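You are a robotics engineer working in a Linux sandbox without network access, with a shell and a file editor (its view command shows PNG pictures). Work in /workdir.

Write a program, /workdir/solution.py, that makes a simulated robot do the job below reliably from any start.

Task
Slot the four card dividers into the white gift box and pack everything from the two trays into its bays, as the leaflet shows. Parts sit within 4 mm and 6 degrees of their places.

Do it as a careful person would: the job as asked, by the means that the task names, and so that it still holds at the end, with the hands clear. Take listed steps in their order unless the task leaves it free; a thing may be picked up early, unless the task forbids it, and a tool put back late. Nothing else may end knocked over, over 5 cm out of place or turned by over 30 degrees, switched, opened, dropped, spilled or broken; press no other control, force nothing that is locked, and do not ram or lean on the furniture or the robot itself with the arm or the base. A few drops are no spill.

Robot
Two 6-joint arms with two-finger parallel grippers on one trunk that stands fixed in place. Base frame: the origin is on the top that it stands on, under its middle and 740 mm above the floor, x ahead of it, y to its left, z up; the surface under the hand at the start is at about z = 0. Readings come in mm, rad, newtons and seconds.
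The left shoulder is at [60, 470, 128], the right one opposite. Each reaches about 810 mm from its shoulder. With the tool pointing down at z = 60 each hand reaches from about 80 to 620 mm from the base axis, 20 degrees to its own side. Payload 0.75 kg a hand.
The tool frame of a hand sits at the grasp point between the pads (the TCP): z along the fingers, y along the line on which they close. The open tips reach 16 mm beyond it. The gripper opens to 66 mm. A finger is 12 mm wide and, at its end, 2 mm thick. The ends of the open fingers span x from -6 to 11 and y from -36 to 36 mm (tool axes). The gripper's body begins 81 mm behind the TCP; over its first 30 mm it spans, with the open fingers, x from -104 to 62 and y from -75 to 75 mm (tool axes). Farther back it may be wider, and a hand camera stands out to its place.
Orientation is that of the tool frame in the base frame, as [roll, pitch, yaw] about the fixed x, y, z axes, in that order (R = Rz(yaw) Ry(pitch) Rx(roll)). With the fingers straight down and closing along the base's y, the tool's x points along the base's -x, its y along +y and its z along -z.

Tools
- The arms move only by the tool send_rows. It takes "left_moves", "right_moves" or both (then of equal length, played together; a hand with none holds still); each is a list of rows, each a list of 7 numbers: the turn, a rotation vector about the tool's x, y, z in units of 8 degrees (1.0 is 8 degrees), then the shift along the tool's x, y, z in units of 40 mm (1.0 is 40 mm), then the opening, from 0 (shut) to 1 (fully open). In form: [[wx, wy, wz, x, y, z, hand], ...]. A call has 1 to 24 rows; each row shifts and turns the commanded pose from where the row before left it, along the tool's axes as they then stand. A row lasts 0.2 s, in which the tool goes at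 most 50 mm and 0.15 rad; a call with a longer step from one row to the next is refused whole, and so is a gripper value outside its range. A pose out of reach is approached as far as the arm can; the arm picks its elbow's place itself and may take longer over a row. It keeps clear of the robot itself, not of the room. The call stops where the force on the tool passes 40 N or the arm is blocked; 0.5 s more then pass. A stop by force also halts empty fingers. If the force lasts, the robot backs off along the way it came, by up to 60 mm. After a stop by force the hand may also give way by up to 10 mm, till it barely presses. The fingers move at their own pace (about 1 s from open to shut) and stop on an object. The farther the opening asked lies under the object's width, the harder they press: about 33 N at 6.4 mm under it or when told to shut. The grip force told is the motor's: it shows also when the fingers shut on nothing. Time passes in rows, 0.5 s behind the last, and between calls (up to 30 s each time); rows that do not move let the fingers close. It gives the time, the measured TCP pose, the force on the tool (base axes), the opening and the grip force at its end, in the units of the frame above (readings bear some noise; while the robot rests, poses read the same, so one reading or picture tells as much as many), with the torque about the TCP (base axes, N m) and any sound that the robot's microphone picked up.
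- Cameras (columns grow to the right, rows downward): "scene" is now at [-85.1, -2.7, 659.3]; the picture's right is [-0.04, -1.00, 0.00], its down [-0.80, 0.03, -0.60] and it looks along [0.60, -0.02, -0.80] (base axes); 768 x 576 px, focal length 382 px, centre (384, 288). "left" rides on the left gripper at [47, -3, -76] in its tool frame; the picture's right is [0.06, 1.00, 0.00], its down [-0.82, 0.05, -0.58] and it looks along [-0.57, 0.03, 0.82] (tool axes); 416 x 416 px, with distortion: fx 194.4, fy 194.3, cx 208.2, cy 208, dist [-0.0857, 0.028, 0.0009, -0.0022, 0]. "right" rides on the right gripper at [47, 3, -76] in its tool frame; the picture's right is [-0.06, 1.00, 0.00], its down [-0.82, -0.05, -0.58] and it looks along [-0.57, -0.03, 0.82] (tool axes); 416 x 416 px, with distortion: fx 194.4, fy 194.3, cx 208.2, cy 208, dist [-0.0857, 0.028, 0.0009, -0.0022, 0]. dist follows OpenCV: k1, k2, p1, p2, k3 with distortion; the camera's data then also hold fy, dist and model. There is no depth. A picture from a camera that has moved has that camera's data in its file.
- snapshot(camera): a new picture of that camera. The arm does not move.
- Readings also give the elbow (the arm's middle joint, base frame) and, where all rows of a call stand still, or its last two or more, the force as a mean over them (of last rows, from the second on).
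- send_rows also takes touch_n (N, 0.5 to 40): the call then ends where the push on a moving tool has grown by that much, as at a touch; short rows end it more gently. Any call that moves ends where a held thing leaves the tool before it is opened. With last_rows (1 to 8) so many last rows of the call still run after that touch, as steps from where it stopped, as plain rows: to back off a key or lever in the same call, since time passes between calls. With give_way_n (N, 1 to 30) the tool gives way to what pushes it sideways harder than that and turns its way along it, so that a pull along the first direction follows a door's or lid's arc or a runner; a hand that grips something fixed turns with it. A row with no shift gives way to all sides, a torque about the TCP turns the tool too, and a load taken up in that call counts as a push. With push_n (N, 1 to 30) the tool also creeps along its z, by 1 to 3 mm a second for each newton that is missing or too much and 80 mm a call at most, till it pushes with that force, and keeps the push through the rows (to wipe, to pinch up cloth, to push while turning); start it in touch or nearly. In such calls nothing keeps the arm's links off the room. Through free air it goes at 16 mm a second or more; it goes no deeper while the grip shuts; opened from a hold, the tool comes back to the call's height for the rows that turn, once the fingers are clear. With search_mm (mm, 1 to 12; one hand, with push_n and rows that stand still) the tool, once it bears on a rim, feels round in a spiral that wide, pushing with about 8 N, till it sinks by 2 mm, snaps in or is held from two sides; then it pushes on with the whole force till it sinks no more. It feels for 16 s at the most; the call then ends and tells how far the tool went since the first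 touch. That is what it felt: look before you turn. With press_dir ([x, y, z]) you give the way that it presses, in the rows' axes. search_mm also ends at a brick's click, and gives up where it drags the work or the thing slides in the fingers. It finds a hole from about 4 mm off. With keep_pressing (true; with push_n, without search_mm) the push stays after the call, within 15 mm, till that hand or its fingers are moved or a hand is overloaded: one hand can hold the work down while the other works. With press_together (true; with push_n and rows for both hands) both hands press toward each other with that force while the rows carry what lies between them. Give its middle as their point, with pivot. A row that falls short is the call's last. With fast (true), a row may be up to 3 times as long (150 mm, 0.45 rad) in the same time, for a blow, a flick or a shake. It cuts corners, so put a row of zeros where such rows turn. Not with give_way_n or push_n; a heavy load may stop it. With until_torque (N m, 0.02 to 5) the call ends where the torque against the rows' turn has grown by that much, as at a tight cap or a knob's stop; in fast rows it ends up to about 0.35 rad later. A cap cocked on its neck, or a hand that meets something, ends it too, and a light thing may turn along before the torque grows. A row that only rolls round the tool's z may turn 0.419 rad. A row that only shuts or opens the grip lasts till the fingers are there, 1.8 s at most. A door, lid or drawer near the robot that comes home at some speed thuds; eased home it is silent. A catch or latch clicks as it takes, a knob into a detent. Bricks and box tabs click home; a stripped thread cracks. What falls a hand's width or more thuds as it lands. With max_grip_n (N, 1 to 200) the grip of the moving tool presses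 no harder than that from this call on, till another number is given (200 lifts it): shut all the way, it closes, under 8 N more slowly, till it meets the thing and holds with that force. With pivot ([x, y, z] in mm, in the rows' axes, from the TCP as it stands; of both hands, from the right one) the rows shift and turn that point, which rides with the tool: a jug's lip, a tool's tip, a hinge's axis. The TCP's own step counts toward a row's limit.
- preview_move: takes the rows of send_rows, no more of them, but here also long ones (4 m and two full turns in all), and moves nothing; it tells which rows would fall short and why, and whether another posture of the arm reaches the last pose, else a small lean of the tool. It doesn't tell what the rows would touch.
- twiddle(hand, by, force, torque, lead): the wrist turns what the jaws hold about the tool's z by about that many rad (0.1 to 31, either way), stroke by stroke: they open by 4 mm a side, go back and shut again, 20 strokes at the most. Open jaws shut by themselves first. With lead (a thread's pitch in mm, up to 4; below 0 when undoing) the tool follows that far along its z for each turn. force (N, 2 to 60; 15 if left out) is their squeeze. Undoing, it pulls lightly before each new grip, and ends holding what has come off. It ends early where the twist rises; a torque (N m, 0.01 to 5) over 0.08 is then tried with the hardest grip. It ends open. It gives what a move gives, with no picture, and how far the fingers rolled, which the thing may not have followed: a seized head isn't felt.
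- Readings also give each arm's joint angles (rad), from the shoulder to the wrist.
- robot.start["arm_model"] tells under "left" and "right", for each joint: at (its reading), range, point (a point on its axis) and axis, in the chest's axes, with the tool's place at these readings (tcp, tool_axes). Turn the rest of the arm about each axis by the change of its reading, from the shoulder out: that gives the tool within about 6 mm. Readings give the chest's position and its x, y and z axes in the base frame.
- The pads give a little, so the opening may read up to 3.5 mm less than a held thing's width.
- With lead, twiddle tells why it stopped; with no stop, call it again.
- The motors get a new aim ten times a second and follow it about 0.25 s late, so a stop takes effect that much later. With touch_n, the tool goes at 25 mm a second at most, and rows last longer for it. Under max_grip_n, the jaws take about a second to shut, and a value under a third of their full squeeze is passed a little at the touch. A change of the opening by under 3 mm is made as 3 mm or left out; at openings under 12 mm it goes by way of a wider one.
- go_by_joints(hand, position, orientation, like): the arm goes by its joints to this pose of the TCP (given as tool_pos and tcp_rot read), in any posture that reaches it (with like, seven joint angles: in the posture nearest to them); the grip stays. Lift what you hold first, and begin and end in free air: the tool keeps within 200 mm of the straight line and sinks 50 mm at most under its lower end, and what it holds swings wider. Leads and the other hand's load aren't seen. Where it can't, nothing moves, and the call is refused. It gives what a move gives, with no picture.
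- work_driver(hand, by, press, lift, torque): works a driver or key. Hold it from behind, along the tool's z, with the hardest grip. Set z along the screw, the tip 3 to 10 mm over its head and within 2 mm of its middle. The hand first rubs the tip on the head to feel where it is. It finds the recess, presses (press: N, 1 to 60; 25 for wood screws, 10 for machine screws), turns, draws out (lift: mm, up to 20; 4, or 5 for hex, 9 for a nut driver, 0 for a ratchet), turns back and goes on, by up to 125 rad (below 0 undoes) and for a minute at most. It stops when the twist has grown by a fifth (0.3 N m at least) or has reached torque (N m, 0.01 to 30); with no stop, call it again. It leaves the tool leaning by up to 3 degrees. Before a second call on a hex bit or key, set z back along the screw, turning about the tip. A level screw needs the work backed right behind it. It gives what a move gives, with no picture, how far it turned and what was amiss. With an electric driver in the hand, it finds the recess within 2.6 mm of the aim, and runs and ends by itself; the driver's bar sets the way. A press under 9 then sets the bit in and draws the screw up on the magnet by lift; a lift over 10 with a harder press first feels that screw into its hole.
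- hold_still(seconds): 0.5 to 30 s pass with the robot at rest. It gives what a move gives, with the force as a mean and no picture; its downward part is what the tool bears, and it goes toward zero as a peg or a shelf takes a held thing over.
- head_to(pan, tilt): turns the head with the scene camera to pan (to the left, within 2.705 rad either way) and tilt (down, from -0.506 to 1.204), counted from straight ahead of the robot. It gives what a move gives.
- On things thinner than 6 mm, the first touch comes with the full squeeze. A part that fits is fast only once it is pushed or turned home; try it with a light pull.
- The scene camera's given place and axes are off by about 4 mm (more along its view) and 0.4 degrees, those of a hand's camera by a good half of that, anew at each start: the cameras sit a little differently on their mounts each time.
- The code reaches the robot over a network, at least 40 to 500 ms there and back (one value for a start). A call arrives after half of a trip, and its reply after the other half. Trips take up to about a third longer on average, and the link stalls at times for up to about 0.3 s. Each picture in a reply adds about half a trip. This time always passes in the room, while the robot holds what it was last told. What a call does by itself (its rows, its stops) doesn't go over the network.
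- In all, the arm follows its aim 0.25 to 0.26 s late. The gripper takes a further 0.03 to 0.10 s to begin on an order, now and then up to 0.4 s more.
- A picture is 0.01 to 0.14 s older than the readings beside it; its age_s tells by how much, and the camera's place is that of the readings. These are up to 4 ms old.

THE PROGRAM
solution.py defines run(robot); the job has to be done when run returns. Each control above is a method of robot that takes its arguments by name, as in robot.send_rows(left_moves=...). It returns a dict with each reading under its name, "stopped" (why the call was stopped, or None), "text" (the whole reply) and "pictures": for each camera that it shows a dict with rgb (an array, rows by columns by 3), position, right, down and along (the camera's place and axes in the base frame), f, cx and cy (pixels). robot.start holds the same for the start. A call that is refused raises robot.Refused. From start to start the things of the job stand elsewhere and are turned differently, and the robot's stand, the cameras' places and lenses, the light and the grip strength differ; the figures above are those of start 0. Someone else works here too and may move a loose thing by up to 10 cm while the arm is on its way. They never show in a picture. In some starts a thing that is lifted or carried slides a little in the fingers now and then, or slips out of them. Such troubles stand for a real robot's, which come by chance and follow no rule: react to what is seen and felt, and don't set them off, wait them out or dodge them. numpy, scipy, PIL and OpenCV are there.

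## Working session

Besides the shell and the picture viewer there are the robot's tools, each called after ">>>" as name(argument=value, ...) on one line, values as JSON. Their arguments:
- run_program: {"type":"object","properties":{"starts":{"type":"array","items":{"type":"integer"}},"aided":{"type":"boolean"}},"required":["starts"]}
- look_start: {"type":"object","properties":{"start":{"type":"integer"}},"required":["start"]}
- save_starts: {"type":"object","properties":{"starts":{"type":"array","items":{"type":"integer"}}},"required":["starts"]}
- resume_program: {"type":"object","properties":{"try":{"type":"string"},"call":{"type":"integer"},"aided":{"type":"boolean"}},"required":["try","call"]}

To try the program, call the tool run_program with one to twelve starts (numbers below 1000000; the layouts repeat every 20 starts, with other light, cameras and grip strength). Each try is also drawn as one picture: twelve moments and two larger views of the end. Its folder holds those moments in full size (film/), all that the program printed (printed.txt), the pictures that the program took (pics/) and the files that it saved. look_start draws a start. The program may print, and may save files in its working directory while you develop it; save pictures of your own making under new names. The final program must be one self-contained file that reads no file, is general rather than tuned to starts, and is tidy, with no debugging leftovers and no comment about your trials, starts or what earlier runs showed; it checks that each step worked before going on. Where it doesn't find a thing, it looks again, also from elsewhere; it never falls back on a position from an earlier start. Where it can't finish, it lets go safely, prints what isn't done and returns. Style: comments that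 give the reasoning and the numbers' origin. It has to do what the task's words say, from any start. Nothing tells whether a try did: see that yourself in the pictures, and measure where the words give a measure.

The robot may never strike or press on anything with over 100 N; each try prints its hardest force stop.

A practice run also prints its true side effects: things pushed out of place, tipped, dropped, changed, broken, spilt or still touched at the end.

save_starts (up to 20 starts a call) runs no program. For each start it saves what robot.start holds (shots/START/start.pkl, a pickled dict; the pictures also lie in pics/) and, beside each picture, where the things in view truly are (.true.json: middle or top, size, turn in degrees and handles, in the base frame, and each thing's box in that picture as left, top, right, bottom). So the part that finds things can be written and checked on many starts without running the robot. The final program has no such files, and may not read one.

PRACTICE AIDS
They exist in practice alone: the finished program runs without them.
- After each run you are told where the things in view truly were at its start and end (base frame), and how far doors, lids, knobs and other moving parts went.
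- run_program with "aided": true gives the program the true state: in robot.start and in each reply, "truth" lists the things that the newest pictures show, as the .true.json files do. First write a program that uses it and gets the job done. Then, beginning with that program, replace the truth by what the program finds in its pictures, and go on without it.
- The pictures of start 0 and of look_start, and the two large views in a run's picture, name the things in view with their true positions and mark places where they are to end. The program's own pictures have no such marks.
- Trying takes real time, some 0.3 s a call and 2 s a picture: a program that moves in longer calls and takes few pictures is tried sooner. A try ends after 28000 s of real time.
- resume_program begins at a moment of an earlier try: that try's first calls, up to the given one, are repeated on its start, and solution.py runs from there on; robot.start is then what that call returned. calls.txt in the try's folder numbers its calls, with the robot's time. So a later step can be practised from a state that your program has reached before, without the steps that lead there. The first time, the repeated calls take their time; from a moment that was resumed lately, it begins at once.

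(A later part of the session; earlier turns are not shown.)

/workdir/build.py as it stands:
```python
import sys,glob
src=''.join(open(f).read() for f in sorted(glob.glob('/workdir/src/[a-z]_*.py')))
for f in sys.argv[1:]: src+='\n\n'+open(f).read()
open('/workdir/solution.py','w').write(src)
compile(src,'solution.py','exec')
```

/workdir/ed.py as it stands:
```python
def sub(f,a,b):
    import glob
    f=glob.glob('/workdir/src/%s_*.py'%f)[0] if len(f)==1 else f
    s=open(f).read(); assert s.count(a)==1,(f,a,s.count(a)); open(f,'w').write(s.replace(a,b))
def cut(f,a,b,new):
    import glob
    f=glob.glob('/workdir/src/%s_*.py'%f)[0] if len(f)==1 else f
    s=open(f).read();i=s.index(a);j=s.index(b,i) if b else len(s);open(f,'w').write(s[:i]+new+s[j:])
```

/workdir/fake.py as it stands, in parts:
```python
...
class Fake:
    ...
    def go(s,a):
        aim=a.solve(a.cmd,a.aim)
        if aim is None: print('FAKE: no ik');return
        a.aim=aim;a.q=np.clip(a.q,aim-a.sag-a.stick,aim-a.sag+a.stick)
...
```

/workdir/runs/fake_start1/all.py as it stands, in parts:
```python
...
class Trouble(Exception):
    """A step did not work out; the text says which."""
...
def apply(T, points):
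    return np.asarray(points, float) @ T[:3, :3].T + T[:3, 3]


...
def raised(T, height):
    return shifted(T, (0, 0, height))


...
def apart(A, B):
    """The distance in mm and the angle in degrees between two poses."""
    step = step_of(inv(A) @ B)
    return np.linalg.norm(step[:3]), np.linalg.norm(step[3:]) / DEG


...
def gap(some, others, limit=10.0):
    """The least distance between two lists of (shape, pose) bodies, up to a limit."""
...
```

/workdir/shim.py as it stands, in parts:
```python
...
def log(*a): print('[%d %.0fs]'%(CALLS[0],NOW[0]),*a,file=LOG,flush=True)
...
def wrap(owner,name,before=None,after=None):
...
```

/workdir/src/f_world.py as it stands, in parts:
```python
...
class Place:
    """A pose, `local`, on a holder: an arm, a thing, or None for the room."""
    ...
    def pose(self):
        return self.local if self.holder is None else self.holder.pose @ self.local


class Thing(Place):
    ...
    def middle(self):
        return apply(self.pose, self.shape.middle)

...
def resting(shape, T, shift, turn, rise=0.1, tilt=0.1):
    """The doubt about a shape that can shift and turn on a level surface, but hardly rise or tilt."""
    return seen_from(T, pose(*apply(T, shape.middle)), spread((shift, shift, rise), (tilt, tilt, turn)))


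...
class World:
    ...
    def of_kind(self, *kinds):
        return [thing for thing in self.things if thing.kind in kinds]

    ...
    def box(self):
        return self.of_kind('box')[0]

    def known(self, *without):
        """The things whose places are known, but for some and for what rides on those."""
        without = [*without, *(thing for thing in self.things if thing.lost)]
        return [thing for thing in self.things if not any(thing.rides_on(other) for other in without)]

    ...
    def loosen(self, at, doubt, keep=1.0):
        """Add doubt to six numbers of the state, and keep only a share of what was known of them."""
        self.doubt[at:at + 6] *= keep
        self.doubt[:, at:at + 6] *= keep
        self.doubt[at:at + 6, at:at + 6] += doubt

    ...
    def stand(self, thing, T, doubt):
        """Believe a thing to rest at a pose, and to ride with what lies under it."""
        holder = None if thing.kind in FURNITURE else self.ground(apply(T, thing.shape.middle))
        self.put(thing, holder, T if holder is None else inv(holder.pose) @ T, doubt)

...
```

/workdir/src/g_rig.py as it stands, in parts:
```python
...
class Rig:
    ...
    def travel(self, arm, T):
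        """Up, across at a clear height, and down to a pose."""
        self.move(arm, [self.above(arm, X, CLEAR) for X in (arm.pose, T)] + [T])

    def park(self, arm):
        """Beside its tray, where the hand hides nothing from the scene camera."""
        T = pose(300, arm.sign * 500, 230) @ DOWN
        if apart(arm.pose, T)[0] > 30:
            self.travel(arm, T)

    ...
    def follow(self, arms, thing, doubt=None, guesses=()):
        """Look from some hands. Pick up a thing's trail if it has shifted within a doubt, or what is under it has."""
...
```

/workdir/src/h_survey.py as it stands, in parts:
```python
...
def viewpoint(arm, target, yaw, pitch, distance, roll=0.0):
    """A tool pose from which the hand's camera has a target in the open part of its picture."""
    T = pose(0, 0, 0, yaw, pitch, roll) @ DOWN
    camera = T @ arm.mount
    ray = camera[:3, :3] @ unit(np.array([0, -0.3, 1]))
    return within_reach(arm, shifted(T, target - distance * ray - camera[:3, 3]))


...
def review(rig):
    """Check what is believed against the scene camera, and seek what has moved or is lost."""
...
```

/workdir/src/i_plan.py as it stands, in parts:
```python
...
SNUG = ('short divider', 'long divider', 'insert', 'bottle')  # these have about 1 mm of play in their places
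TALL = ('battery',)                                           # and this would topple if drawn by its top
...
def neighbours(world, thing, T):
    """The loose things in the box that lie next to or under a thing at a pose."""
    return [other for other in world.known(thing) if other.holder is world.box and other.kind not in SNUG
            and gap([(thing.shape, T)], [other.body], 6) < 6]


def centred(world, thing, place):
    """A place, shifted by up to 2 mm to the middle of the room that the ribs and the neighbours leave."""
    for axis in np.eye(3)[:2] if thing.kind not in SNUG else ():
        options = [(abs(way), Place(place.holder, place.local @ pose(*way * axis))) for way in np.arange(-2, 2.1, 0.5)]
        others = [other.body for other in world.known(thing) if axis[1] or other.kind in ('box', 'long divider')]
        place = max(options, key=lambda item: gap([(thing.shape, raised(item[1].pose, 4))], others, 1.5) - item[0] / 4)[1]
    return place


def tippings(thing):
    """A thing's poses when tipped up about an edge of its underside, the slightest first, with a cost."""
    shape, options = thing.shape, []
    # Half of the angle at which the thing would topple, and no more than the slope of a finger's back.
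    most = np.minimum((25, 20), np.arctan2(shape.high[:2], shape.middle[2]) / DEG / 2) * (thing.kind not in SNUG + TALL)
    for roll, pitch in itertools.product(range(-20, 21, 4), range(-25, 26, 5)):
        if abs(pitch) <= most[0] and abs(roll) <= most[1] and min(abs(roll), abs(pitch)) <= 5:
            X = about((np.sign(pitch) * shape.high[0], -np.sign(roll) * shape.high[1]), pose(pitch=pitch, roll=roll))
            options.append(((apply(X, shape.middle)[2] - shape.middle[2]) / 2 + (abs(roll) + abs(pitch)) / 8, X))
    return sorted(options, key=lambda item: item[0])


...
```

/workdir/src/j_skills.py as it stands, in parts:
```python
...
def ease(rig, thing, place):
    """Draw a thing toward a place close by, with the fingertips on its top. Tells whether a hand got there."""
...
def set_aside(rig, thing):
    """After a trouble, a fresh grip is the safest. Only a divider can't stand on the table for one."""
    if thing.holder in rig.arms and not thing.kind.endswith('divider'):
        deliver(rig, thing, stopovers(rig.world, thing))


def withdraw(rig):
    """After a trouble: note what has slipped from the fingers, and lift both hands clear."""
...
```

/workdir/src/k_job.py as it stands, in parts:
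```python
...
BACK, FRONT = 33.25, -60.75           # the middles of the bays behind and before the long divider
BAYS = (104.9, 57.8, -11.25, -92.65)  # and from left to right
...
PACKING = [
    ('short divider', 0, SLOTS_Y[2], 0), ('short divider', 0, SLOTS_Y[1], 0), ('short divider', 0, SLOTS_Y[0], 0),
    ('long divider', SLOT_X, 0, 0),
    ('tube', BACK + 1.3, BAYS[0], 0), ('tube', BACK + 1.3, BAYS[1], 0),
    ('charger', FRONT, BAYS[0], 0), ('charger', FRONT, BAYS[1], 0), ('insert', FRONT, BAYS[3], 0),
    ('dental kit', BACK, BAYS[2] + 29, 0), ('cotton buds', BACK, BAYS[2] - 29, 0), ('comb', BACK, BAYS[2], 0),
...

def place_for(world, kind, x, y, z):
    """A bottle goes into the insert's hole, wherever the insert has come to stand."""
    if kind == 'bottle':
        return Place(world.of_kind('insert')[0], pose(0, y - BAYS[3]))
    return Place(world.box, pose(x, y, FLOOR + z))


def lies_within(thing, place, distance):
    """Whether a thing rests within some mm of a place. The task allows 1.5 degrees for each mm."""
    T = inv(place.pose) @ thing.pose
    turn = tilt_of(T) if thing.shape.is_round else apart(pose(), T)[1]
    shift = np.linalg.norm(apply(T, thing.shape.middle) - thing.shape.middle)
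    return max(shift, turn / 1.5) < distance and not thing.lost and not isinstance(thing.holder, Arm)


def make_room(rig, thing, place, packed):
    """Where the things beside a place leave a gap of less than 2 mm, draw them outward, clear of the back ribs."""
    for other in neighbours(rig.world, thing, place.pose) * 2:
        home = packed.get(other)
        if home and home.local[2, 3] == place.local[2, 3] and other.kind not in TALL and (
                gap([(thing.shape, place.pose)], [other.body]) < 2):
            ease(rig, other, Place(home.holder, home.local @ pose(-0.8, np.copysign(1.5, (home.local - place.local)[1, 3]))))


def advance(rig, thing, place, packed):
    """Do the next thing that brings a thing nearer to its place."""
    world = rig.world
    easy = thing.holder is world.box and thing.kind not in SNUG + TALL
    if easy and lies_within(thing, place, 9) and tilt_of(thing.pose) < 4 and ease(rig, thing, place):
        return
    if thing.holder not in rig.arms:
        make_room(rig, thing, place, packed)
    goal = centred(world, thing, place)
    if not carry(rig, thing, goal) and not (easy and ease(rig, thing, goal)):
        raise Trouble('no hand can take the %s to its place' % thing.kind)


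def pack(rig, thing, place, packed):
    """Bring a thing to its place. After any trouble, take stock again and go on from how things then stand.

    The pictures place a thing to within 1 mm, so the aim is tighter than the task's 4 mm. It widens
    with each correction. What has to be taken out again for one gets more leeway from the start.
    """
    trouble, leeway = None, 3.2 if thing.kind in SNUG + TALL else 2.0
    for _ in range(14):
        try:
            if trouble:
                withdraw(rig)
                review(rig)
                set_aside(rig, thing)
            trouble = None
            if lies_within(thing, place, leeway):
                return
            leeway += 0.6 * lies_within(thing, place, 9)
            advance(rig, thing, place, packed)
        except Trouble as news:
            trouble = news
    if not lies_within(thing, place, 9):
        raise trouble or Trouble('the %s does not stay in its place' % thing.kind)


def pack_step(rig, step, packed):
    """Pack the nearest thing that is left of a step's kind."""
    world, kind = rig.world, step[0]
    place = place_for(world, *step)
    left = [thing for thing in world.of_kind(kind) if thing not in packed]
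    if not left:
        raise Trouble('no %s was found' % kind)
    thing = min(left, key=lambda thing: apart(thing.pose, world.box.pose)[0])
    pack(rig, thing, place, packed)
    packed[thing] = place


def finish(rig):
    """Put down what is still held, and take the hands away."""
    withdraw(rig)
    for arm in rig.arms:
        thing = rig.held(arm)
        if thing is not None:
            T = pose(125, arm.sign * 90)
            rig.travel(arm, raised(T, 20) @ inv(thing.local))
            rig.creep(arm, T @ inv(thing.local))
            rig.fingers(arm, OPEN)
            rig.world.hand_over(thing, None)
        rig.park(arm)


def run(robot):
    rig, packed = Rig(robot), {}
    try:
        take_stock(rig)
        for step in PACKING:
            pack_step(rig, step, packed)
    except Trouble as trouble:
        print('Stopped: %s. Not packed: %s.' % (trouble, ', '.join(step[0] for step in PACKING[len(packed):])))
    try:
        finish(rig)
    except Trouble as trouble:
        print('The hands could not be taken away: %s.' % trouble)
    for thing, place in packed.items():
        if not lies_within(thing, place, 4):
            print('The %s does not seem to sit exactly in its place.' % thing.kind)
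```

```bash
cd /workdir && python3 - <<'E'
from ed import *
cut('i','def centred','def tippings','''def centred(world, thing, place):
    """A place, shifted by up to 2 mm to the middle of the room that the ribs and the neighbours leave.

    Of a tube, only the thin crimp comes near the ribs, and it lands 1 mm short of where it is let go.
    """
    for axis in np.eye(3)[int(thing.kind == 'tube'):2] if thing.kind not in SNUG else ():
        options = [(abs(way), Place(place.holder, place.local @ pose(*way * axis))) for way in np.arange(-2, 2.1, 0.5)]
        others = [other.body for other in world.known(thing) if axis[1] or other.kind in ('box', 'long divider')]
        place = max(options, key=lambda item: gap([(thing.shape, raised(item[1].pose, 4))], others, 1.5) - item[0] / 4)[1]
    return place


''')
sub('k',"('tube', BACK + 1.3, BAYS[0], 0), ('tube', BACK + 1.3, BAYS[1], 0),","('tube', BACK + 1, BAYS[0], 0), ('tube', BACK + 1, BAYS[1], 0),")
cut('k','def pack(','def finish','''def pack(rig, thing, place, packed, leeway):
    """Bring a thing to its place. After any trouble, take stock again and go on from how things then stand.

    The leeway, in mm, widens with each correction.
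    """
    trouble = None
    for _ in range(14):
        try:
            if trouble:
                withdraw(rig)
                review(rig)
                set_aside(rig, thing)
            trouble = None
            if lies_within(thing, place, leeway):
                return
            leeway += 0.5 * lies_within(thing, place, 9)
            advance(rig, thing, place, packed)
        except Trouble as news:
            trouble = news
    if not lies_within(thing, place, 9):
        raise trouble or Trouble('the %s does not stay in its place' % thing.kind)


def pack_step(rig, step, packed):
    """Pack the nearest thing that is left of a step's kind, and set right what that has nudged."""
    world, kind = rig.world, step[0]
    place = place_for(world, *step)
    left = [thing for thing in world.of_kind(kind) if thing not in packed]
    if not left:
        raise Trouble('no %s was found' % kind)
    thing = min(left, key=lambda thing: apart(thing.pose, world.box.pose)[0])
    pack(rig, thing, place, packed, FAIR if kind in SNUG + TALL else GOOD)
    packed[thing] = place
    for other in beside(world, thing, place, packed):
        pack(rig, other, packed[other], packed, FAIR)


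def look_over(rig, packed):
    """Look into the packed box from both hands, and set right what has shifted and can still be got at."""
    world = rig.world
    for thing in packed:
        world.loosen(thing.at, resting(thing.shape, thing.pose, 0.7, 0.4))
    for arm in rig.arms:
        rig.park(rig.other(arm))
        for x, y in ((BACK, 50), (FRONT, 20)):
            rig.travel(arm, viewpoint(arm, apply(world.box.pose, (x, arm.sign * y, 30)), 0, 0, 230))
            rig.follow([arm], world.box)
    for thing, place in packed.items():
        if thing.kind not in SNUG and all(other.middle[2] < thing.middle[2] + 12
                                          for other in neighbours(world, thing, thing.pose)):
            pack(rig, thing, place, packed, FAIR + 0.5)


''')
cut('k','def make_room','def advance','''def beside(world, thing, place, packed):
    """The packed things that lie next to a place, in the same layer."""
    return [other for other in neighbours(world, thing, place.pose)
            if other in packed and packed[other].local[2, 3] == place.local[2, 3]]


def make_room(rig, thing, place, packed):
    """Where the things beside a place leave a gap of less than 2 mm, draw them outward, clear of the back ribs."""
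    for other in beside(rig.world, thing, place, packed) * 2:
        home = packed[other]
        if other.kind not in TALL and gap([(thing.shape, place.pose)], [other.body]) < 2:
            outward = np.copysign(1.5, (home.local - place.local)[1, 3])
            ease(rig, other, Place(home.holder, home.local @ pose(-0.8, outward)))


''')
sub('k',"            pack_step(rig, step, packed)\n","            pack_step(rig, step, packed)\n        look_over(rig, packed)\n")
sub('k',"""]


def place_for""","""]
# The pictures place a thing to within 1 mm, so these aims are tighter than the task's 4 mm.
# What would have to be taken out again for a correction need only be fair.
GOOD, FAIR = 2.0, 3.0


def place_for""")
sub('k',"""', '.join(step[0] for step in PACKING[len(packed):])))""","""left or 'nothing'))""")
sub('k',"""        print('Stopped:""","""        left = ', '.join(step[0] for step in PACKING[len(packed):])
        print('Stopped:""")
E
cat >> shim.py <<'E'
wrap(None,'look_over',lambda *a:log('== look over'))
E
python3 build.py shim.py; cat fake.py | head -70
```

```text
"""fake.py start [first last] [event...] : physics-free robot, for logic tests. events: k:move:dx:dy:yaw k:slip k:topple k:box:dx:dy:yaw k:tray:dx:dy:yaw"""
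import sys,os,pickle,json,glob,time
S=int(sys.argv[1]);first,last=map(int,sys.argv[2:4]);events=[a.split(':') for a in sys.argv[4:]]
d=f'/workdir/runs/fake_start{S}';os.system(f'rm -rf {d};mkdir -p {d}');os.chdir(d)
src=''.join(open(f).read() for f in sorted(glob.glob('/workdir/src/[a-z]_*.py')))+'\n\n'+open('/workdir/shim.py').read();open('all.py','w').write(src)
exec(compile(src,d+'/all.py','exec'))
_d=open('/workdir/dev.py').read();_N=NAMES;exec(_d[_d.index('NAMES='):]);W0=truth_world(S);NAMES=_N
class Fake:
    class Refused(Exception): pass
    def __init__(s):
        s.start=pickle.load(open(f'/workdir/shots/{S}/start.pkl','rb'));s.arms={k:Arm(k,s.start,0) for k in('left','right')};s.W=W0;s.t=0;s.rays={};s.held={}
        for a in s.arms.values(): a.cmd=a.reading;a.aim=a.q.copy()
        s.box=[w for w in s.W if w[0]=='box'][0];used=[]
        for k,x,y,z in PACKING[:first]:
            w=min((w for w in s.W if w[0]==k and not any(w is u for u in used)),key=lambda w:apart(w[1],s.box[1])[0]);used.append(w)
        s.pre=list(zip(used,PACKING))
    def reply(s,stopped=None):
        r=dict(stopped=stopped,t=s.t,text='')
        for k,a in s.arms.items():
            a.pose=T=a.chain(a.q)[0];r.update({k+'_tool_pos':T[:3,3].tolist(),k+'_tcp_rot':Rotation.from_matrix(T[:3,:3]).as_euler('xyz').tolist(),k+'_joint angles':np.insert(a.q,2,0).tolist(),k+'_gripper_width':a.width,k+'_gripper_force':10})
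            if k in s.held: s.held[k][0][1]=T@s.held[k][1]
        return r
    def go(s,a):
        aim=a.solve(a.cmd,a.aim)
        if aim is None: print('FAKE: no ik');return
        a.aim=aim;a.q=np.clip(a.q,aim-a.sag-a.stick,aim-a.sag+a.stick)
    def go_by_joints(s,hand,position,orientation,like):
        a=s.arms[hand];a.cmd=pose(*position,*np.array(orientation)[::-1]/DEG);s.go(a);return s.reply()
    def settle(s,w,up=None):
        sh=SHAPES[w[0]];ups=[(0,0,1)]+TOPPLED.get(w[0],[])
        up=up or max(ups,key=lambda u:(w[1][:3,:3]@u)[2]);m=apply(w[1],sh.middle)
        on=[v for v in s.W if v[0] in FURNITURE and (np.abs(apply(inv(v[1]),m))<SHAPES[v[0]].high)[:2].all()]
        G=type('G',(),{'level':lambda *a:FLOOR if on else 0})()
        w[1]=raised(laid(G,sh,w[1],up),16.5 if w[0]=='towel' and on and on[0][0]=='box' else 0)
    def event(s,a,k):
        for e in events:
            if int(e[0])!=STEP[0]: continue
            if e[1] in('move','tray') and not s.held and a.pose[2,3]<130 and a.width>30:
                w=min((w for w in s.W if w[0] not in FURNITURE),key=lambda w:np.linalg.norm(w[1][:2,3]-a.pose[:2,3]))
            elif e[1]=='box' and k in s.held and np.linalg.norm(a.pose[:2,3]-s.box[1][:2,3])<170: w=s.box
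            elif e[1] in('slip','topple') and k in s.held and lowest(SHAPES[s.held[k][0][0]],s.held[k][0][1])>25:
                w=s.held.pop(k)[0];a.width=0;s.settle(w,TOPPLED[w[0]][0] if e[1]=='topple' else None)
                if len(e)>2: w[1]=pose(float(e[2]),float(e[3]))@about(apply(w[1],SHAPES[w[0]].middle),pose(yaw=float(e[4])))@w[1];s.settle(w)
                events.remove(e);log('EVENT',e);return 'the held thing left the tool'
            elif e[1]=='slide' and k in s.held and a.pose[2,3]>120:
                s.held[k]=(s.held[k][0],pose(float(e[2]),0,float(e[3]),0,float(e[4]))@s.held[k][1]);events.remove(e);log('EVENT',e);return
            else: continue
            if e[1]=='tray': w=min((v for v in s.W if v[0]=='tray'),key=lambda v:apart(v[1],w[1])[0])
            M=pose(float(e[2]),float(e[3]))@about(w[1][:3,3],pose(yaw=float(e[4])));T=w[1]
            for v in s.W:
                if v is w or (w[0] in FURNITURE and v[1][2,3]<30 and (np.abs(apply(inv(T),v[1][:3,3]))<SHAPES[w[0]].high)[:2].all()): v[1]=M@v[1]
            if w[0] not in FURNITURE: s.settle(w)
            events.remove(e);log('EVENT',e);return
    def send_rows(s,max_grip_n=None,**k):
        (k,rows),=k.items();k=k.split('_')[0];a=s.arms[k];assert 1<=len(rows)<=24
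        for r in rows:
            assert np.linalg.norm(r[3:6])*40<=50 and np.linalg.norm(r[:3])*8*DEG<=0.15 and 0<=r[6]<=1
            a.cmd=a.cmd@twist(np.r_[np.array(r[3:6])*40,np.array(r[:3])*8*DEG]);s.go(a);s.t+=0.2
        s.reply();o=rows[-1][6]*66
        if k in s.held:
            if o>a.width+1: s.settle(s.held.pop(k)[0]);a.width=o
        elif o==0 and a.width>0:
            a.width=0
            for w in s.W:
                for g in GRIPS.get(w[0],[]):
                    e=step_of(inv(w[1]@g.tool)@a.pose)
                    if k not in s.held and np.linalg.norm(e[:3])<5 and (np.linalg.norm(e[3:])<0.1 or w[0]=='bottle'): s.held[k]=(w,inv(a.pose)@w[1]);a.width=g.width-0.7
        else: a.width=o
        return s.reply(s.event(a,k))
    def snapshot(s,camera):
```

```bash
cd /workdir && python3 - <<'E'
from ed import *
cut('k',"        if thing.kind not in SNUG and all(other.middle","            pack(rig, thing, place, packed, FAIR + 0.5)","""        covered = len(neighbours(world, thing, place.pose)) > len(beside(world, thing, place, packed))
        if thing.kind == 'towel' or not (covered or thing.kind in SNUG):
""")
E
python3 build.py shim.py; export OMP_NUM_THREADS=1 OPENBLAS_NUM_THREADS=1; time timeout 550 python3 fake.py 1 17 20 | tail -5; grep -v " look \| follow \|inspect" runs/fake_start1/log.txt | tail -42 | cut -c1-110 | grep -v FINAL
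```

```text
took 33 s calls 228 looks 76 events left []

[34 44s] == take battery left [285.4 358.9  35.8] grip [ 0.  0. 66.] [0. 0. 0.]
[45 52s] gripped 27.3 10 [-0.  -0.1  0.1 -0.2 -0.   0. ]
[47 54s] release [0. 0. 0. 0. 0. 0.] bottom 0.0 at [125.   0.   0.]
[60 66s] PLACED battery 0.97/112 [ 0.2  0.   0.1  0.  -0.  -0.1]
[60 66s] route 0.2 s [ 33.2 -76.2   4. ]
[61 70s] == take battery right [125.2  -0.   32.1] grip [ 0.  0. 66.] [0. 0. 0.]
[72 80s] gripped 27.3 10 [ 0.1  0.  -0.1  0.1 -0.1  0. ]
[74 82s] release [ 0.   0.  12.9  0.   0.   0. ] bottom 16.9 at [ 33.2 -76.2   4. ]
[102 106s] PLACED battery 0.96/139 [ 0.2 -0.  -0.   0.   0.   0.1]
[102 106s] CHECKPOINT 18
[102 106s] route 0.0 s [  0.  -16.1   0. ]
[103 110s] == take bottle right [ 251.8 -383.6   46.1] grip [ 0.  0. 84.] [0. 0. 0.]
[114 119s] gripped 19.3 10 [-0.1 -0.  -0.1  0.   0.1 -0. ]
[116 121s] release [0. 0. 0. 0. 0. 0.] bottom 4.1 at [  0.  -16.1   0. ]
[158 156s] PLACED bottle 0.91/122 [-0.1 -0.   0.  -0.  -0.   0. ]
[158 156s] CHECKPOINT 19
[158 156s] route 0.0 s [ 0.  16.1  0. ]
[159 160s] == take bottle right [ 251.  -443.3   46. ] grip [ 0.  0. 84.] [0. 0. 0.]
[170 168s] gripped 19.3 10 [-0.1  0.  -0.   0.1  0.1 -0. ]
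[172 171s] release [0. 0. 0. 0. 0. 0.] bottom 4.0 at [ 0.  16.1  0. ]
[214 206s] PLACED bottle 0.91/122 [-0.  -0.1  0.  -0.  -0.   0. ]
real	0m33.643s
user	0m33.050s
sys	0m0.689s
```

>>> run_program(starts=[7,8,9,10,11,12,15,17,19,0], aided=true)

```text
start 7: the program ran to its end; ended at 2301 s after 1428 calls; force stops 0; side effects: none; picture: runs/025_start7/film.png
truly, at the start (base frame, mm): white gift box middle [340.0, -36.0, 31.0], turned -85.0 degrees; short divider middle [436.0, 261.0, 22.0], turned -89.0 degrees; short divider middle [404.0, 261.0, 22.0], turned -89.0 degrees; short divider middle [372.0, 260.0, 22.0], turned -89.0 degrees; long divider middle [468.0, 262.0, 22.0], turned -89.0 degrees; bottle insert middle [255.0, 170.0, 19.0], turned -89.0 degrees; gift bottle middle [250.0, -387.0, 46.0], turned -89.0 degrees; gift bottle middle [251.0, -447.0, 46.0], turned -89.0 degrees; spare battery middle [278.0, 367.0, 36.0], turned -89.0 degrees; travel charger middle [316.0, 251.0, 16.0], turned -89.0 degrees; cream gift tube middle [419.0, -233.0, 18.0], turned -89.0 degrees; spare battery middle [279.0, 309.0, 36.0], turned -89.0 degrees; travel charger middle [252.0, 250.0, 16.0], turned -89.0 degrees; cream gift tube middle [420.0, -297.0, 18.0], turned -89.0 degrees; coiled cable middle [321.0, 171.0, 13.0], turned 1.0 degrees; tea carton middle [322.0, -417.0, 19.0], turned 1.0 degrees
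truly, at the end (base frame, mm): white gift box middle [343.0, -33.0, 31.0], turned -84.0 degrees; short divider middle [335.0, 48.0, 22.0], turned 6.0 degrees; short divider middle [340.0, 2.0, 22.0], turned 6.0 degrees; short divider middle [350.0, -89.0, 22.0], turned 6.0 degrees; long divider middle [316.0, -35.0, 22.0], turned -84.0 degrees; bottle insert middle [294.0, -131.0, 19.0], turned -86.0 degrees; gift bottle middle [296.0, -147.0, 46.0], turned -84.0 degrees; gift bottle middle [294.0, -115.0, 46.0], turned -85.0 degrees; spare battery middle [382.0, -103.0, 36.0], turned -84.0 degrees; travel charger middle [271.0, 64.0, 16.0], turned -85.0 degrees; cream gift tube middle [364.0, 75.0, 18.0], turned -84.0 degrees; spare battery middle [387.0, -134.0, 36.0], turned -84.0 degrees; travel charger middle [277.0, 18.0, 16.0], turned -84.0 degrees; cream gift tube middle [369.0, 28.0, 18.0], turned -84.0 degrees; coiled cable middle [283.0, -30.0, 13.0], turned -85.0 degrees; tea carton middle [286.0, -71.0, 19.0], turned -85.0 degrees

start 8: the program ran to its end; ended at 2586 s after 1522 calls; force stops 0; side effects: none; picture: runs/025_start8/film.png
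truly, at the start (base frame, mm): white gift box middle [321.0, -40.0, 31.0], turned -90.0 degrees; short divider middle [440.0, 265.0, 22.0], turned -90.0 degrees; short divider middle [408.0, 265.0, 22.0], turned -90.0 degrees; short divider middle [376.0, 265.0, 22.0], turned -90.0 degrees; long divider middle [473.0, 265.0, 22.0], turned -90.0 degrees; bottle insert middle [258.0, 177.0, 19.0], turned -90.0 degrees; gift bottle middle [251.0, -391.0, 46.0], turned -91.0 degrees; gift bottle middle [250.0, -451.0, 46.0], turned -91.0 degrees; spare battery middle [284.0, 373.0, 36.0], turned -90.0 degrees; travel charger middle [320.0, 257.0, 16.0], turned -90.0 degrees; cream gift tube middle [424.0, -241.0, 18.0], turned -91.0 degrees; spare battery middle [284.0, 315.0, 36.0], turned -90.0 degrees; travel charger middle [256.0, 257.0, 16.0], turned -90.0 degrees; cream gift tube middle [423.0, -305.0, 18.0], turned -91.0 degrees; coiled cable middle [324.0, 177.0, 13.0], turned 0.0 degrees; tea carton middle [323.0, -422.0, 19.0], turned -1.0 degrees
truly, at the end (base frame, mm): white gift box middle [321.0, -32.0, 31.0], turned -90.0 degrees; short divider middle [321.0, 49.0, 22.0], turned 0.0 degrees; short divider middle [321.0, 1.0, 22.0], turned 0.0 degrees; short divider middle [321.0, -89.0, 22.0], turned 0.0 degrees; long divider middle [293.0, -32.0, 22.0], turned -90.0 degrees; bottle insert middle [262.0, -124.0, 19.0], turned -93.0 degrees; gift bottle middle [262.0, -141.0, 46.0], turned -90.0 degrees; gift bottle middle [263.0, -109.0, 46.0], turned -91.0 degrees; spare battery middle [352.0, -107.0, 36.0], turned -91.0 degrees; travel charger middle [259.0, 73.0, 16.0], turned -90.0 degrees; cream gift tube middle [354.0, 71.0, 18.0], turned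 -89.0 degrees; spare battery middle [352.0, -137.0, 36.0], turned -90.0 degrees; travel charger middle [260.0, 24.0, 16.0], turned -90.0 degrees; cream gift tube middle [353.0, 25.0, 18.0], turned -90.0 degrees; coiled cable middle [261.0, -24.0, 13.0], turned -91.0 degrees; tea carton middle [260.0, -64.0, 19.0], turned -91.0 degrees

start 9: the program ran to its end; ended at 2493 s after 1425 calls; force stops 0; side effects: none; picture: runs/025_start9/film.png
truly, at the start (base frame, mm): white gift box middle [335.0, -40.0, 31.0], turned -90.0 degrees; short divider middle [431.0, 250.0, 22.0], turned -90.0 degrees; short divider middle [399.0, 250.0, 22.0], turned -90.0 degrees; short divider middle [367.0, 250.0, 22.0], turned -90.0 degrees; long divider middle [464.0, 250.0, 22.0], turned -90.0 degrees; bottle insert middle [250.0, 161.0, 19.0], turned -90.0 degrees; gift bottle middle [243.0, -373.0, 46.0], turned -93.0 degrees; gift bottle middle [240.0, -432.0, 46.0], turned -93.0 degrees; spare battery middle [275.0, 357.0, 36.0], turned -90.0 degrees; travel charger middle [311.0, 241.0, 16.0], turned -90.0 degrees; cream gift tube middle [421.0, -229.0, 18.0], turned -93.0 degrees; spare battery middle [275.0, 299.0, 36.0], turned -90.0 degrees; travel charger middle [247.0, 241.0, 16.0], turned -90.0 degrees; cream gift tube middle [418.0, -292.0, 18.0], turned -93.0 degrees; coiled cable middle [316.0, 161.0, 13.0], turned 0.0 degrees; tea carton middle [313.0, -406.0, 19.0], turned -3.0 degrees
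truly, at the end (base frame, mm): white gift box middle [331.0, -42.0, 31.0], turned -91.0 degrees; short divider middle [332.0, 39.0, 22.0], turned -1.0 degrees; short divider middle [332.0, -7.0, 22.0], turned -1.0 degrees; short divider middle [331.0, -98.0, 22.0], turned -1.0 degrees; long divider middle [304.0, -41.0, 22.0], turned -91.0 degrees; bottle insert middle [272.0, -133.0, 19.0], turned -93.0 degrees; gift bottle middle [271.0, -150.0, 46.0], turned -90.0 degrees; gift bottle middle [273.0, -117.0, 46.0], turned -92.0 degrees; spare battery middle [362.0, -117.0, 36.0], turned -90.0 degrees; travel charger middle [272.0, 63.0, 16.0], turned -90.0 degrees; cream gift tube middle [365.0, 63.0, 18.0], turned -90.0 degrees; spare battery middle [362.0, -147.0, 36.0], turned -91.0 degrees; travel charger middle [270.0, 16.0, 16.0], turned -91.0 degrees; cream gift tube middle [364.0, 15.0, 18.0], turned -89.0 degrees; coiled cable middle [271.0, -33.0, 13.0], turned -90.0 degrees; tea carton middle [271.0, -72.0, 19.0], turned -90.0 degrees

start 10: the program ran to its end; ended at 387 s after 180 calls; force stops 0; side effects: none; picture: runs/025_start10/film.png
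truly, at the start (base frame, mm): white gift box middle [323.0, -10.0, 31.0], turned -93.0 degrees; short divider middle [440.0, 284.0, 22.0], turned -89.0 degrees; short divider middle [408.0, 283.0, 22.0], turned -89.0 degrees; short divider middle [376.0, 283.0, 22.0], turned -89.0 degrees; long divider middle [472.0, 284.0, 22.0], turned -89.0 degrees; bottle insert middle [259.0, 194.0, 19.0], turned -89.0 degrees; gift bottle middle [247.0, -376.0, 46.0], turned -93.0 degrees; gift bottle middle [243.0, -436.0, 46.0], turned -93.0 degrees; spare battery middle [283.0, 390.0, 36.0], turned -89.0 degrees; travel charger middle [320.0, 274.0, 16.0], turned -89.0 degrees; cream gift tube middle [427.0, -234.0, 18.0], turned -93.0 degrees; spare battery middle [283.0, 332.0, 36.0], turned -89.0 degrees; travel charger middle [256.0, 274.0, 16.0], turned -89.0 degrees; cream gift tube middle [423.0, -298.0, 18.0], turned -93.0 degrees; coiled cable middle [325.0, 194.0, 13.0], turned 1.0 degrees; tea carton middle [317.0, -411.0, 19.0], turned -3.0 degrees
truly, at the end (base frame, mm): white gift box middle [323.0, -10.0, 31.0], turned -93.0 degrees; short divider middle [440.0, 284.0, 22.0], turned -89.0 degrees; short divider middle [408.0, 283.0, 22.0], turned -89.0 degrees; short divider middle [122.0, 92.0, 18.0], turned -1.0 degrees; long divider middle [472.0, 284.0, 22.0], turned -89.0 degrees; bottle insert middle [259.0, 194.0, 19.0], turned -89.0 degrees; gift bottle middle [247.0, -376.0, 46.0], turned -93.0 degrees; gift bottle middle [243.0, -436.0, 46.0], turned -93.0 degrees; spare battery middle [283.0, 390.0, 36.0], turned -89.0 degrees; travel charger middle [320.0, 274.0, 16.0], turned -89.0 degrees; cream gift tube middle [427.0, -234.0, 18.0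], turned -93.0 degrees; spare battery middle [283.0, 332.0, 36.0], turned -89.0 degrees; travel charger middle [256.0, 274.0, 16.0], turned -89.0 degrees; cream gift tube middle [423.0, -298.0, 18.0], turned -93.0 degrees; coiled cable middle [325.0, 194.0, 13.0], turned 1.0 degrees; tea carton middle [317.0, -411.0, 19.0], turned -3.0 degrees
Stopped: the left arm cannot reach [302. -68. 131.]. Not packed: short divider, short divider, short divider, long divider, tube, tube, charger, charger, insert, dental kit, cotton buds, comb, cable, tea, towel, towel, battery, battery, bottle, bottle.

start 11: the program ran to its end; ended at 2373 s after 1494 calls; force stops 0; side effects: none; picture: runs/025_start11/film.png
truly, at the start (base frame, mm): white gift box middle [318.0, -70.0, 31.0], turned -93.0 degrees; short divider middle [440.0, 265.0, 22.0], turned -90.0 degrees; short divider middle [408.0, 265.0, 22.0], turned -90.0 degrees; short divider middle [376.0, 265.0, 22.0], turned -90.0 degrees; long divider middle [473.0, 265.0, 22.0], turned -90.0 degrees; bottle insert middle [258.0, 177.0, 19.0], turned -90.0 degrees; gift bottle middle [249.0, -418.0, 46.0], turned -90.0 degrees; gift bottle middle [249.0, -478.0, 46.0], turned -90.0 degrees; spare battery middle [284.0, 373.0, 36.0], turned -90.0 degrees; travel charger middle [320.0, 257.0, 16.0], turned -90.0 degrees; cream gift tube middle [418.0, -264.0, 18.0], turned -90.0 degrees; spare battery middle [284.0, 315.0, 36.0], turned -90.0 degrees; travel charger middle [256.0, 257.0, 16.0], turned -90.0 degrees; cream gift tube middle [419.0, -328.0, 18.0], turned -90.0 degrees; coiled cable middle [324.0, 177.0, 13.0], turned 0.0 degrees; tea carton middle [321.0, -448.0, 19.0], turned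 0.0 degrees
truly, at the end (base frame, mm): white gift box middle [312.0, -59.0, 31.0], turned -94.0 degrees; short divider middle [317.0, 22.0, 22.0], turned -4.0 degrees; short divider middle [314.0, -24.0, 22.0], turned -4.0 degrees; short divider middle [308.0, -116.0, 22.0], turned -4.0 degrees; long divider middle [284.0, -57.0, 22.0], turned -94.0 degrees; bottle insert middle [247.0, -148.0, 19.0], turned -94.0 degrees; gift bottle middle [245.0, -164.0, 46.0], turned -93.0 degrees; gift bottle middle [248.0, -132.0, 46.0], turned -93.0 degrees; spare battery middle [339.0, -136.0, 36.0], turned -94.0 degrees; travel charger middle [258.0, 50.0, 16.0], turned -92.0 degrees; cream gift tube middle [351.0, 43.0, 18.0], turned -92.0 degrees; spare battery middle [338.0, -166.0, 36.0], turned -93.0 degrees; travel charger middle [255.0, 2.0, 16.0], turned -94.0 degrees; cream gift tube middle [349.0, -3.0, 18.0], turned -93.0 degrees; coiled cable middle [253.0, -46.0, 13.0], turned -95.0 degrees; tea carton middle [250.0, -86.0, 19.0], turned -94.0 degrees

start 12: the program ran to its end; ended at 2073 s after 1174 calls; force stops 0; side effects: none; picture: runs/025_start12/film.png
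truly, at the start (base frame, mm): white gift box middle [316.0, -52.0, 31.0], turned -95.0 degrees; short divider middle [440.0, 265.0, 22.0], turned -90.0 degrees; short divider middle [408.0, 265.0, 22.0], turned -90.0 degrees; short divider middle [376.0, 265.0, 22.0], turned -90.0 degrees; long divider middle [473.0, 265.0, 22.0], turned -90.0 degrees; bottle insert middle [258.0, 177.0, 19.0], turned -90.0 degrees; gift bottle middle [258.0, -400.0, 46.0], turned -87.0 degrees; gift bottle middle [261.0, -460.0, 46.0], turned -87.0 degrees; spare battery middle [284.0, 373.0, 36.0], turned -90.0 degrees; travel charger middle [320.0, 257.0, 16.0], turned -90.0 degrees; cream gift tube middle [421.0, -239.0, 18.0], turned -87.0 degrees; spare battery middle [284.0, 315.0, 36.0], turned -90.0 degrees; travel charger middle [256.0, 257.0, 16.0], turned -90.0 degrees; cream gift tube middle [424.0, -303.0, 18.0], turned -87.0 degrees; coiled cable middle [324.0, 177.0, 13.0], turned 0.0 degrees; tea carton middle [332.0, -426.0, 19.0], turned 3.0 degrees
truly, at the end (base frame, mm): white gift box middle [325.0, -46.0, 31.0], turned -96.0 degrees; short divider middle [333.0, 35.0, 22.0], turned -6.0 degrees; short divider middle [328.0, -13.0, 22.0], turned -6.0 degrees; short divider middle [319.0, -103.0, 22.0], turned -6.0 degrees; long divider middle [297.0, -43.0, 22.0], turned -96.0 degrees; bottle insert middle [256.0, -132.0, 19.0], turned -95.0 degrees; gift bottle middle [258.0, -400.0, 46.0], turned -87.0 degrees; gift bottle middle [261.0, -460.0, 46.0], turned -87.0 degrees; spare battery middle [284.0, 373.0, 36.0], turned -90.0 degrees; travel charger middle [273.0, 64.0, 16.0], turned -93.0 degrees; cream gift tube middle [367.0, 54.0, 18.0],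 turned -95.0 degrees; spare battery middle [284.0, 315.0, 36.0], turned -90.0 degrees; travel charger middle [270.0, 18.0, 16.0], turned -96.0 degrees; cream gift tube middle [363.0, 9.0, 18.0], turned -95.0 degrees; coiled cable middle [265.0, -31.0, 13.0], turned -97.0 degrees; tea carton middle [262.0, -71.0, 19.0], turned -95.0 degrees
Stopped: no hand can take the towel to its place. Not packed: towel, towel, battery, battery, bottle, bottle.

start 15: the program ran to its end; ended at 2195 s after 1413 calls; force stops 0; side effects: none; picture: runs/025_start15/film.png
truly, at the start (base frame, mm): white gift box middle [314.0, -81.0, 31.0], turned -88.0 degrees; short divider middle [436.0, 250.0, 22.0], turned -92.0 degrees; short divider middle [404.0, 252.0, 22.0], turned -92.0 degrees; short divider middle [372.0, 253.0, 22.0], turned -92.0 degrees; long divider middle [469.0, 249.0, 22.0], turned -92.0 degrees; bottle insert middle [250.0, 170.0, 19.0], turned -92.0 degrees; gift bottle middle [250.0, -424.0, 46.0], turned -90.0 degrees; gift bottle middle [250.0, -484.0, 46.0], turned -90.0 degrees; spare battery middle [285.0, 365.0, 36.0], turned -92.0 degrees; travel charger middle [316.0, 247.0, 16.0], turned -92.0 degrees; cream gift tube middle [420.0, -271.0, 18.0], turned -90.0 degrees; spare battery middle [282.0, 307.0, 36.0], turned -92.0 degrees; travel charger middle [252.0, 250.0, 16.0], turned -92.0 degrees; cream gift tube middle [420.0, -335.0, 18.0], turned -90.0 degrees; coiled cable middle [316.0, 167.0, 13.0], turned -2.0 degrees; tea carton middle [322.0, -454.0, 19.0], turned 0.0 degrees
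truly, at the end (base frame, mm): white gift box middle [315.0, -77.0, 31.0], turned -88.0 degrees; short divider middle [312.0, 4.0, 22.0], turned 2.0 degrees; short divider middle [314.0, -42.0, 22.0], turned 2.0 degrees; short divider middle [318.0, -133.0, 22.0], turned 2.0 degrees; long divider middle [288.0, -78.0, 22.0], turned -88.0 degrees; bottle insert middle [260.0, -172.0, 19.0], turned -89.0 degrees; gift bottle middle [260.0, -188.0, 46.0], turned -88.0 degrees; gift bottle middle [260.0, -155.0, 46.0], turned -89.0 degrees; spare battery middle [350.0, -151.0, 36.0], turned -88.0 degrees; travel charger middle [252.0, 24.0, 16.0], turned -88.0 degrees; cream gift tube middle [344.0, 28.0, 18.0], turned -89.0 degrees; spare battery middle [352.0, -182.0, 36.0], turned -88.0 degrees; travel charger middle [252.0, -24.0, 16.0], turned -88.0 degrees; cream gift tube middle [345.0, -18.0, 18.0], turned -88.0 degrees; coiled cable middle [255.0, -71.0, 13.0], turned -88.0 degrees; tea carton middle [256.0, -112.0, 19.0], turned -87.0 degrees

start 17: the program ran to its end; ended at 756 s after 411 calls; force stops 1, the hardest at 40 N; side effects: none; picture: runs/025_start17/film.png
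truly, at the start (base frame, mm): white gift box middle [289.0, -51.0, 31.0], turned -87.0 degrees; short divider middle [438.0, 280.0, 22.0], turned -90.0 degrees; short divider middle [406.0, 280.0, 22.0], turned -90.0 degrees; short divider middle [374.0, 281.0, 22.0], turned -90.0 degrees; long divider middle [471.0, 280.0, 22.0], turned -90.0 degrees; bottle insert middle [255.0, 194.0, 19.0], turned -90.0 degrees; gift bottle middle [247.0, -407.0, 46.0], turned -91.0 degrees; gift bottle middle [246.0, -467.0, 46.0], turned -91.0 degrees; spare battery middle [283.0, 389.0, 36.0], turned -90.0 degrees; travel charger middle [318.0, 273.0, 16.0], turned -90.0 degrees; cream gift tube middle [420.0, -256.0, 18.0], turned -91.0 degrees; spare battery middle [282.0, 331.0, 36.0], turned -90.0 degrees; travel charger middle [254.0, 274.0, 16.0], turned -90.0 degrees; cream gift tube middle [419.0, -320.0, 18.0], turned -91.0 degrees; coiled cable middle [321.0, 193.0, 13.0], turned 0.0 degrees; tea carton middle [319.0, -438.0, 19.0], turned -1.0 degrees
truly, at the end (base frame, mm): white gift box middle [288.0, -50.0, 31.0], turned -86.0 degrees; short divider middle [282.0, 31.0, 22.0], turned 4.0 degrees; short divider middle [286.0, -17.0, 22.0], turned 4.0 degrees; short divider middle [293.0, -107.0, 22.0], turned 4.0 degrees; long divider middle [105.0, 95.0, 2.0], turned -90.0 degrees; bottle insert middle [255.0, 194.0, 19.0], turned -90.0 degrees; gift bottle middle [247.0, -407.0, 46.0], turned -91.0 degrees; gift bottle middle [246.0, -467.0, 46.0], turned -91.0 degrees; spare battery middle [283.0, 389.0, 36.0], turned -90.0 degrees; travel charger middle [318.0, 273.0, 16.0], turned -90.0 degrees; cream gift tube middle [420.0, -256.0, 18.0], turned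 -91.0 degrees; spare battery middle [283.0, 331.0, 36.0], turned -90.0 degrees; travel charger middle [254.0, 274.0, 16.0], turned -90.0 degrees; cream gift tube middle [419.0, -320.0, 18.0], turned -91.0 degrees; coiled cable middle [321.0, 193.0, 13.0], turned 0.0 degrees; tea carton middle [319.0, -438.0, 19.0], turned -1.0 degrees
Stopped: the right arm was stopped: stopped in row 9 (right hand): the arm was blocked; the commanded pose is now the measured one. Not packed: long divider, tube, tube, charger, charger, insert, dental kit, cotton buds, comb, cable, tea, towel, towel, battery, battery, bottle, bottle.

start 19: the program ran to its end; ended at 2817 s after 1478 calls; force stops 0; side effects: none; picture: runs/025_start19/film.png
truly, at the start (base frame, mm): white gift box middle [378.0, -17.0, 31.0], turned -98.0 degrees; short divider middle [430.0, 288.0, 22.0], turned -88.0 degrees; short divider middle [398.0, 287.0, 22.0], turned -88.0 degrees; short divider middle [366.0, 286.0, 22.0], turned -88.0 degrees; long divider middle [463.0, 289.0, 22.0], turned -88.0 degrees; bottle insert middle [251.0, 194.0, 19.0], turned -88.0 degrees; gift bottle middle [255.0, -389.0, 46.0], turned -88.0 degrees; gift bottle middle [258.0, -449.0, 46.0], turned -88.0 degrees; spare battery middle [271.0, 391.0, 36.0], turned -88.0 degrees; travel charger middle [311.0, 276.0, 16.0], turned -88.0 degrees; cream gift tube middle [420.0, -230.0, 18.0], turned -88.0 degrees; spare battery middle [273.0, 333.0, 36.0], turned -88.0 degrees; travel charger middle [247.0, 274.0, 16.0], turned -88.0 degrees; cream gift tube middle [422.0, -294.0, 18.0], turned -88.0 degrees; coiled cable middle [317.0, 196.0, 13.0], turned 2.0 degrees; tea carton middle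 [329.0, -416.0, 19.0], turned 2.0 degrees
truly, at the end (base frame, mm): white gift box middle [378.0, -12.0, 31.0], turned -98.0 degrees; short divider middle [388.0, 68.0, 22.0], turned -8.0 degrees; short divider middle [382.0, 22.0, 22.0], turned -8.0 degrees; short divider middle [369.0, -68.0, 22.0], turned -8.0 degrees; long divider middle [350.0, -8.0, 22.0], turned -98.0 degrees; bottle insert middle [305.0, -95.0, 19.0], turned -99.0 degrees; gift bottle middle [302.0, -110.0, 46.0], turned -98.0 degrees; gift bottle middle [308.0, -80.0, 46.0], turned -92.0 degrees; spare battery middle [398.0, -91.0, 36.0], turned -98.0 degrees; travel charger middle [332.0, 99.0, 16.0], turned -98.0 degrees; cream gift tube middle [424.0, 87.0, 18.0], turned -98.0 degrees; spare battery middle [395.0, -121.0, 36.0], turned -99.0 degrees; travel charger middle [325.0, 54.0, 16.0], turned -98.0 degrees; cream gift tube middle [418.0, 42.0, 18.0], turned -97.0 degrees; coiled cable middle [319.0, 5.0, 13.0], turned -98.0 degrees; tea carton middle [314.0, -34.0, 19.0], turned -98.0 degrees

start 0: the program ran to its end; ended at 2425 s after 1499 calls; force stops 0; side effects: none; picture: runs/025_start0/film.png
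truly, at the start (base frame, mm): white gift box middle [377.0, -21.0, 31.0], turned -78.0 degrees; short divider middle [442.0, 290.0, 22.0], turned -90.0 degrees; short divider middle [410.0, 290.0, 22.0], turned -90.0 degrees; short divider middle [378.0, 291.0, 22.0], turned -90.0 degrees; long divider middle [475.0, 290.0, 22.0], turned -90.0 degrees; bottle insert middle [259.0, 204.0, 19.0], turned -90.0 degrees; gift bottle middle [255.0, -384.0, 46.0], turned -87.0 degrees; gift bottle middle [258.0, -444.0, 46.0], turned -87.0 degrees; spare battery middle [287.0, 399.0, 36.0], turned -90.0 degrees; travel charger middle [322.0, 283.0, 16.0], turned -90.0 degrees; cream gift tube middle [418.0, -223.0, 18.0], turned -87.0 degrees; spare battery middle [286.0, 341.0, 36.0], turned -90.0 degrees; travel charger middle [258.0, 284.0, 16.0], turned -90.0 degrees; cream gift tube middle [422.0, -287.0, 18.0], turned -87.0 degrees; coiled cable middle [325.0, 203.0, 13.0], turned 0.0 degrees; tea carton middle [329.0, -411.0, 19.0], turned 3.0 degrees
truly, at the end (base frame, mm): white gift box middle [375.0, -15.0, 31.0], turned -77.0 degrees; short divider middle [356.0, 64.0, 22.0], turned 13.0 degrees; short divider middle [367.0, 19.0, 22.0], turned 13.0 degrees; short divider middle [388.0, -70.0, 22.0], turned 13.0 degrees; long divider middle [347.0, -21.0, 22.0], turned -77.0 degrees; bottle insert middle [337.0, -118.0, 19.0], turned -78.0 degrees; gift bottle middle [339.0, -133.0, 46.0], turned -77.0 degrees; gift bottle middle [333.0, -102.0, 46.0], turned -77.0 degrees; spare battery middle [423.0, -80.0, 36.0], turned -77.0 degrees; travel charger middle [291.0, 72.0, 16.0], turned -75.0 degrees; cream gift tube middle [382.0, 93.0, 18.0], turned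 -76.0 degrees; spare battery middle [430.0, -111.0, 36.0], turned -77.0 degrees; travel charger middle [303.0, 26.0, 16.0], turned -77.0 degrees; cream gift tube middle [393.0, 50.0, 18.0], turned -76.0 degrees; coiled cable middle [315.0, -20.0, 13.0], turned -77.0 degrees; tea carton middle [322.0, -60.0, 19.0], turned -77.0 degrees
```

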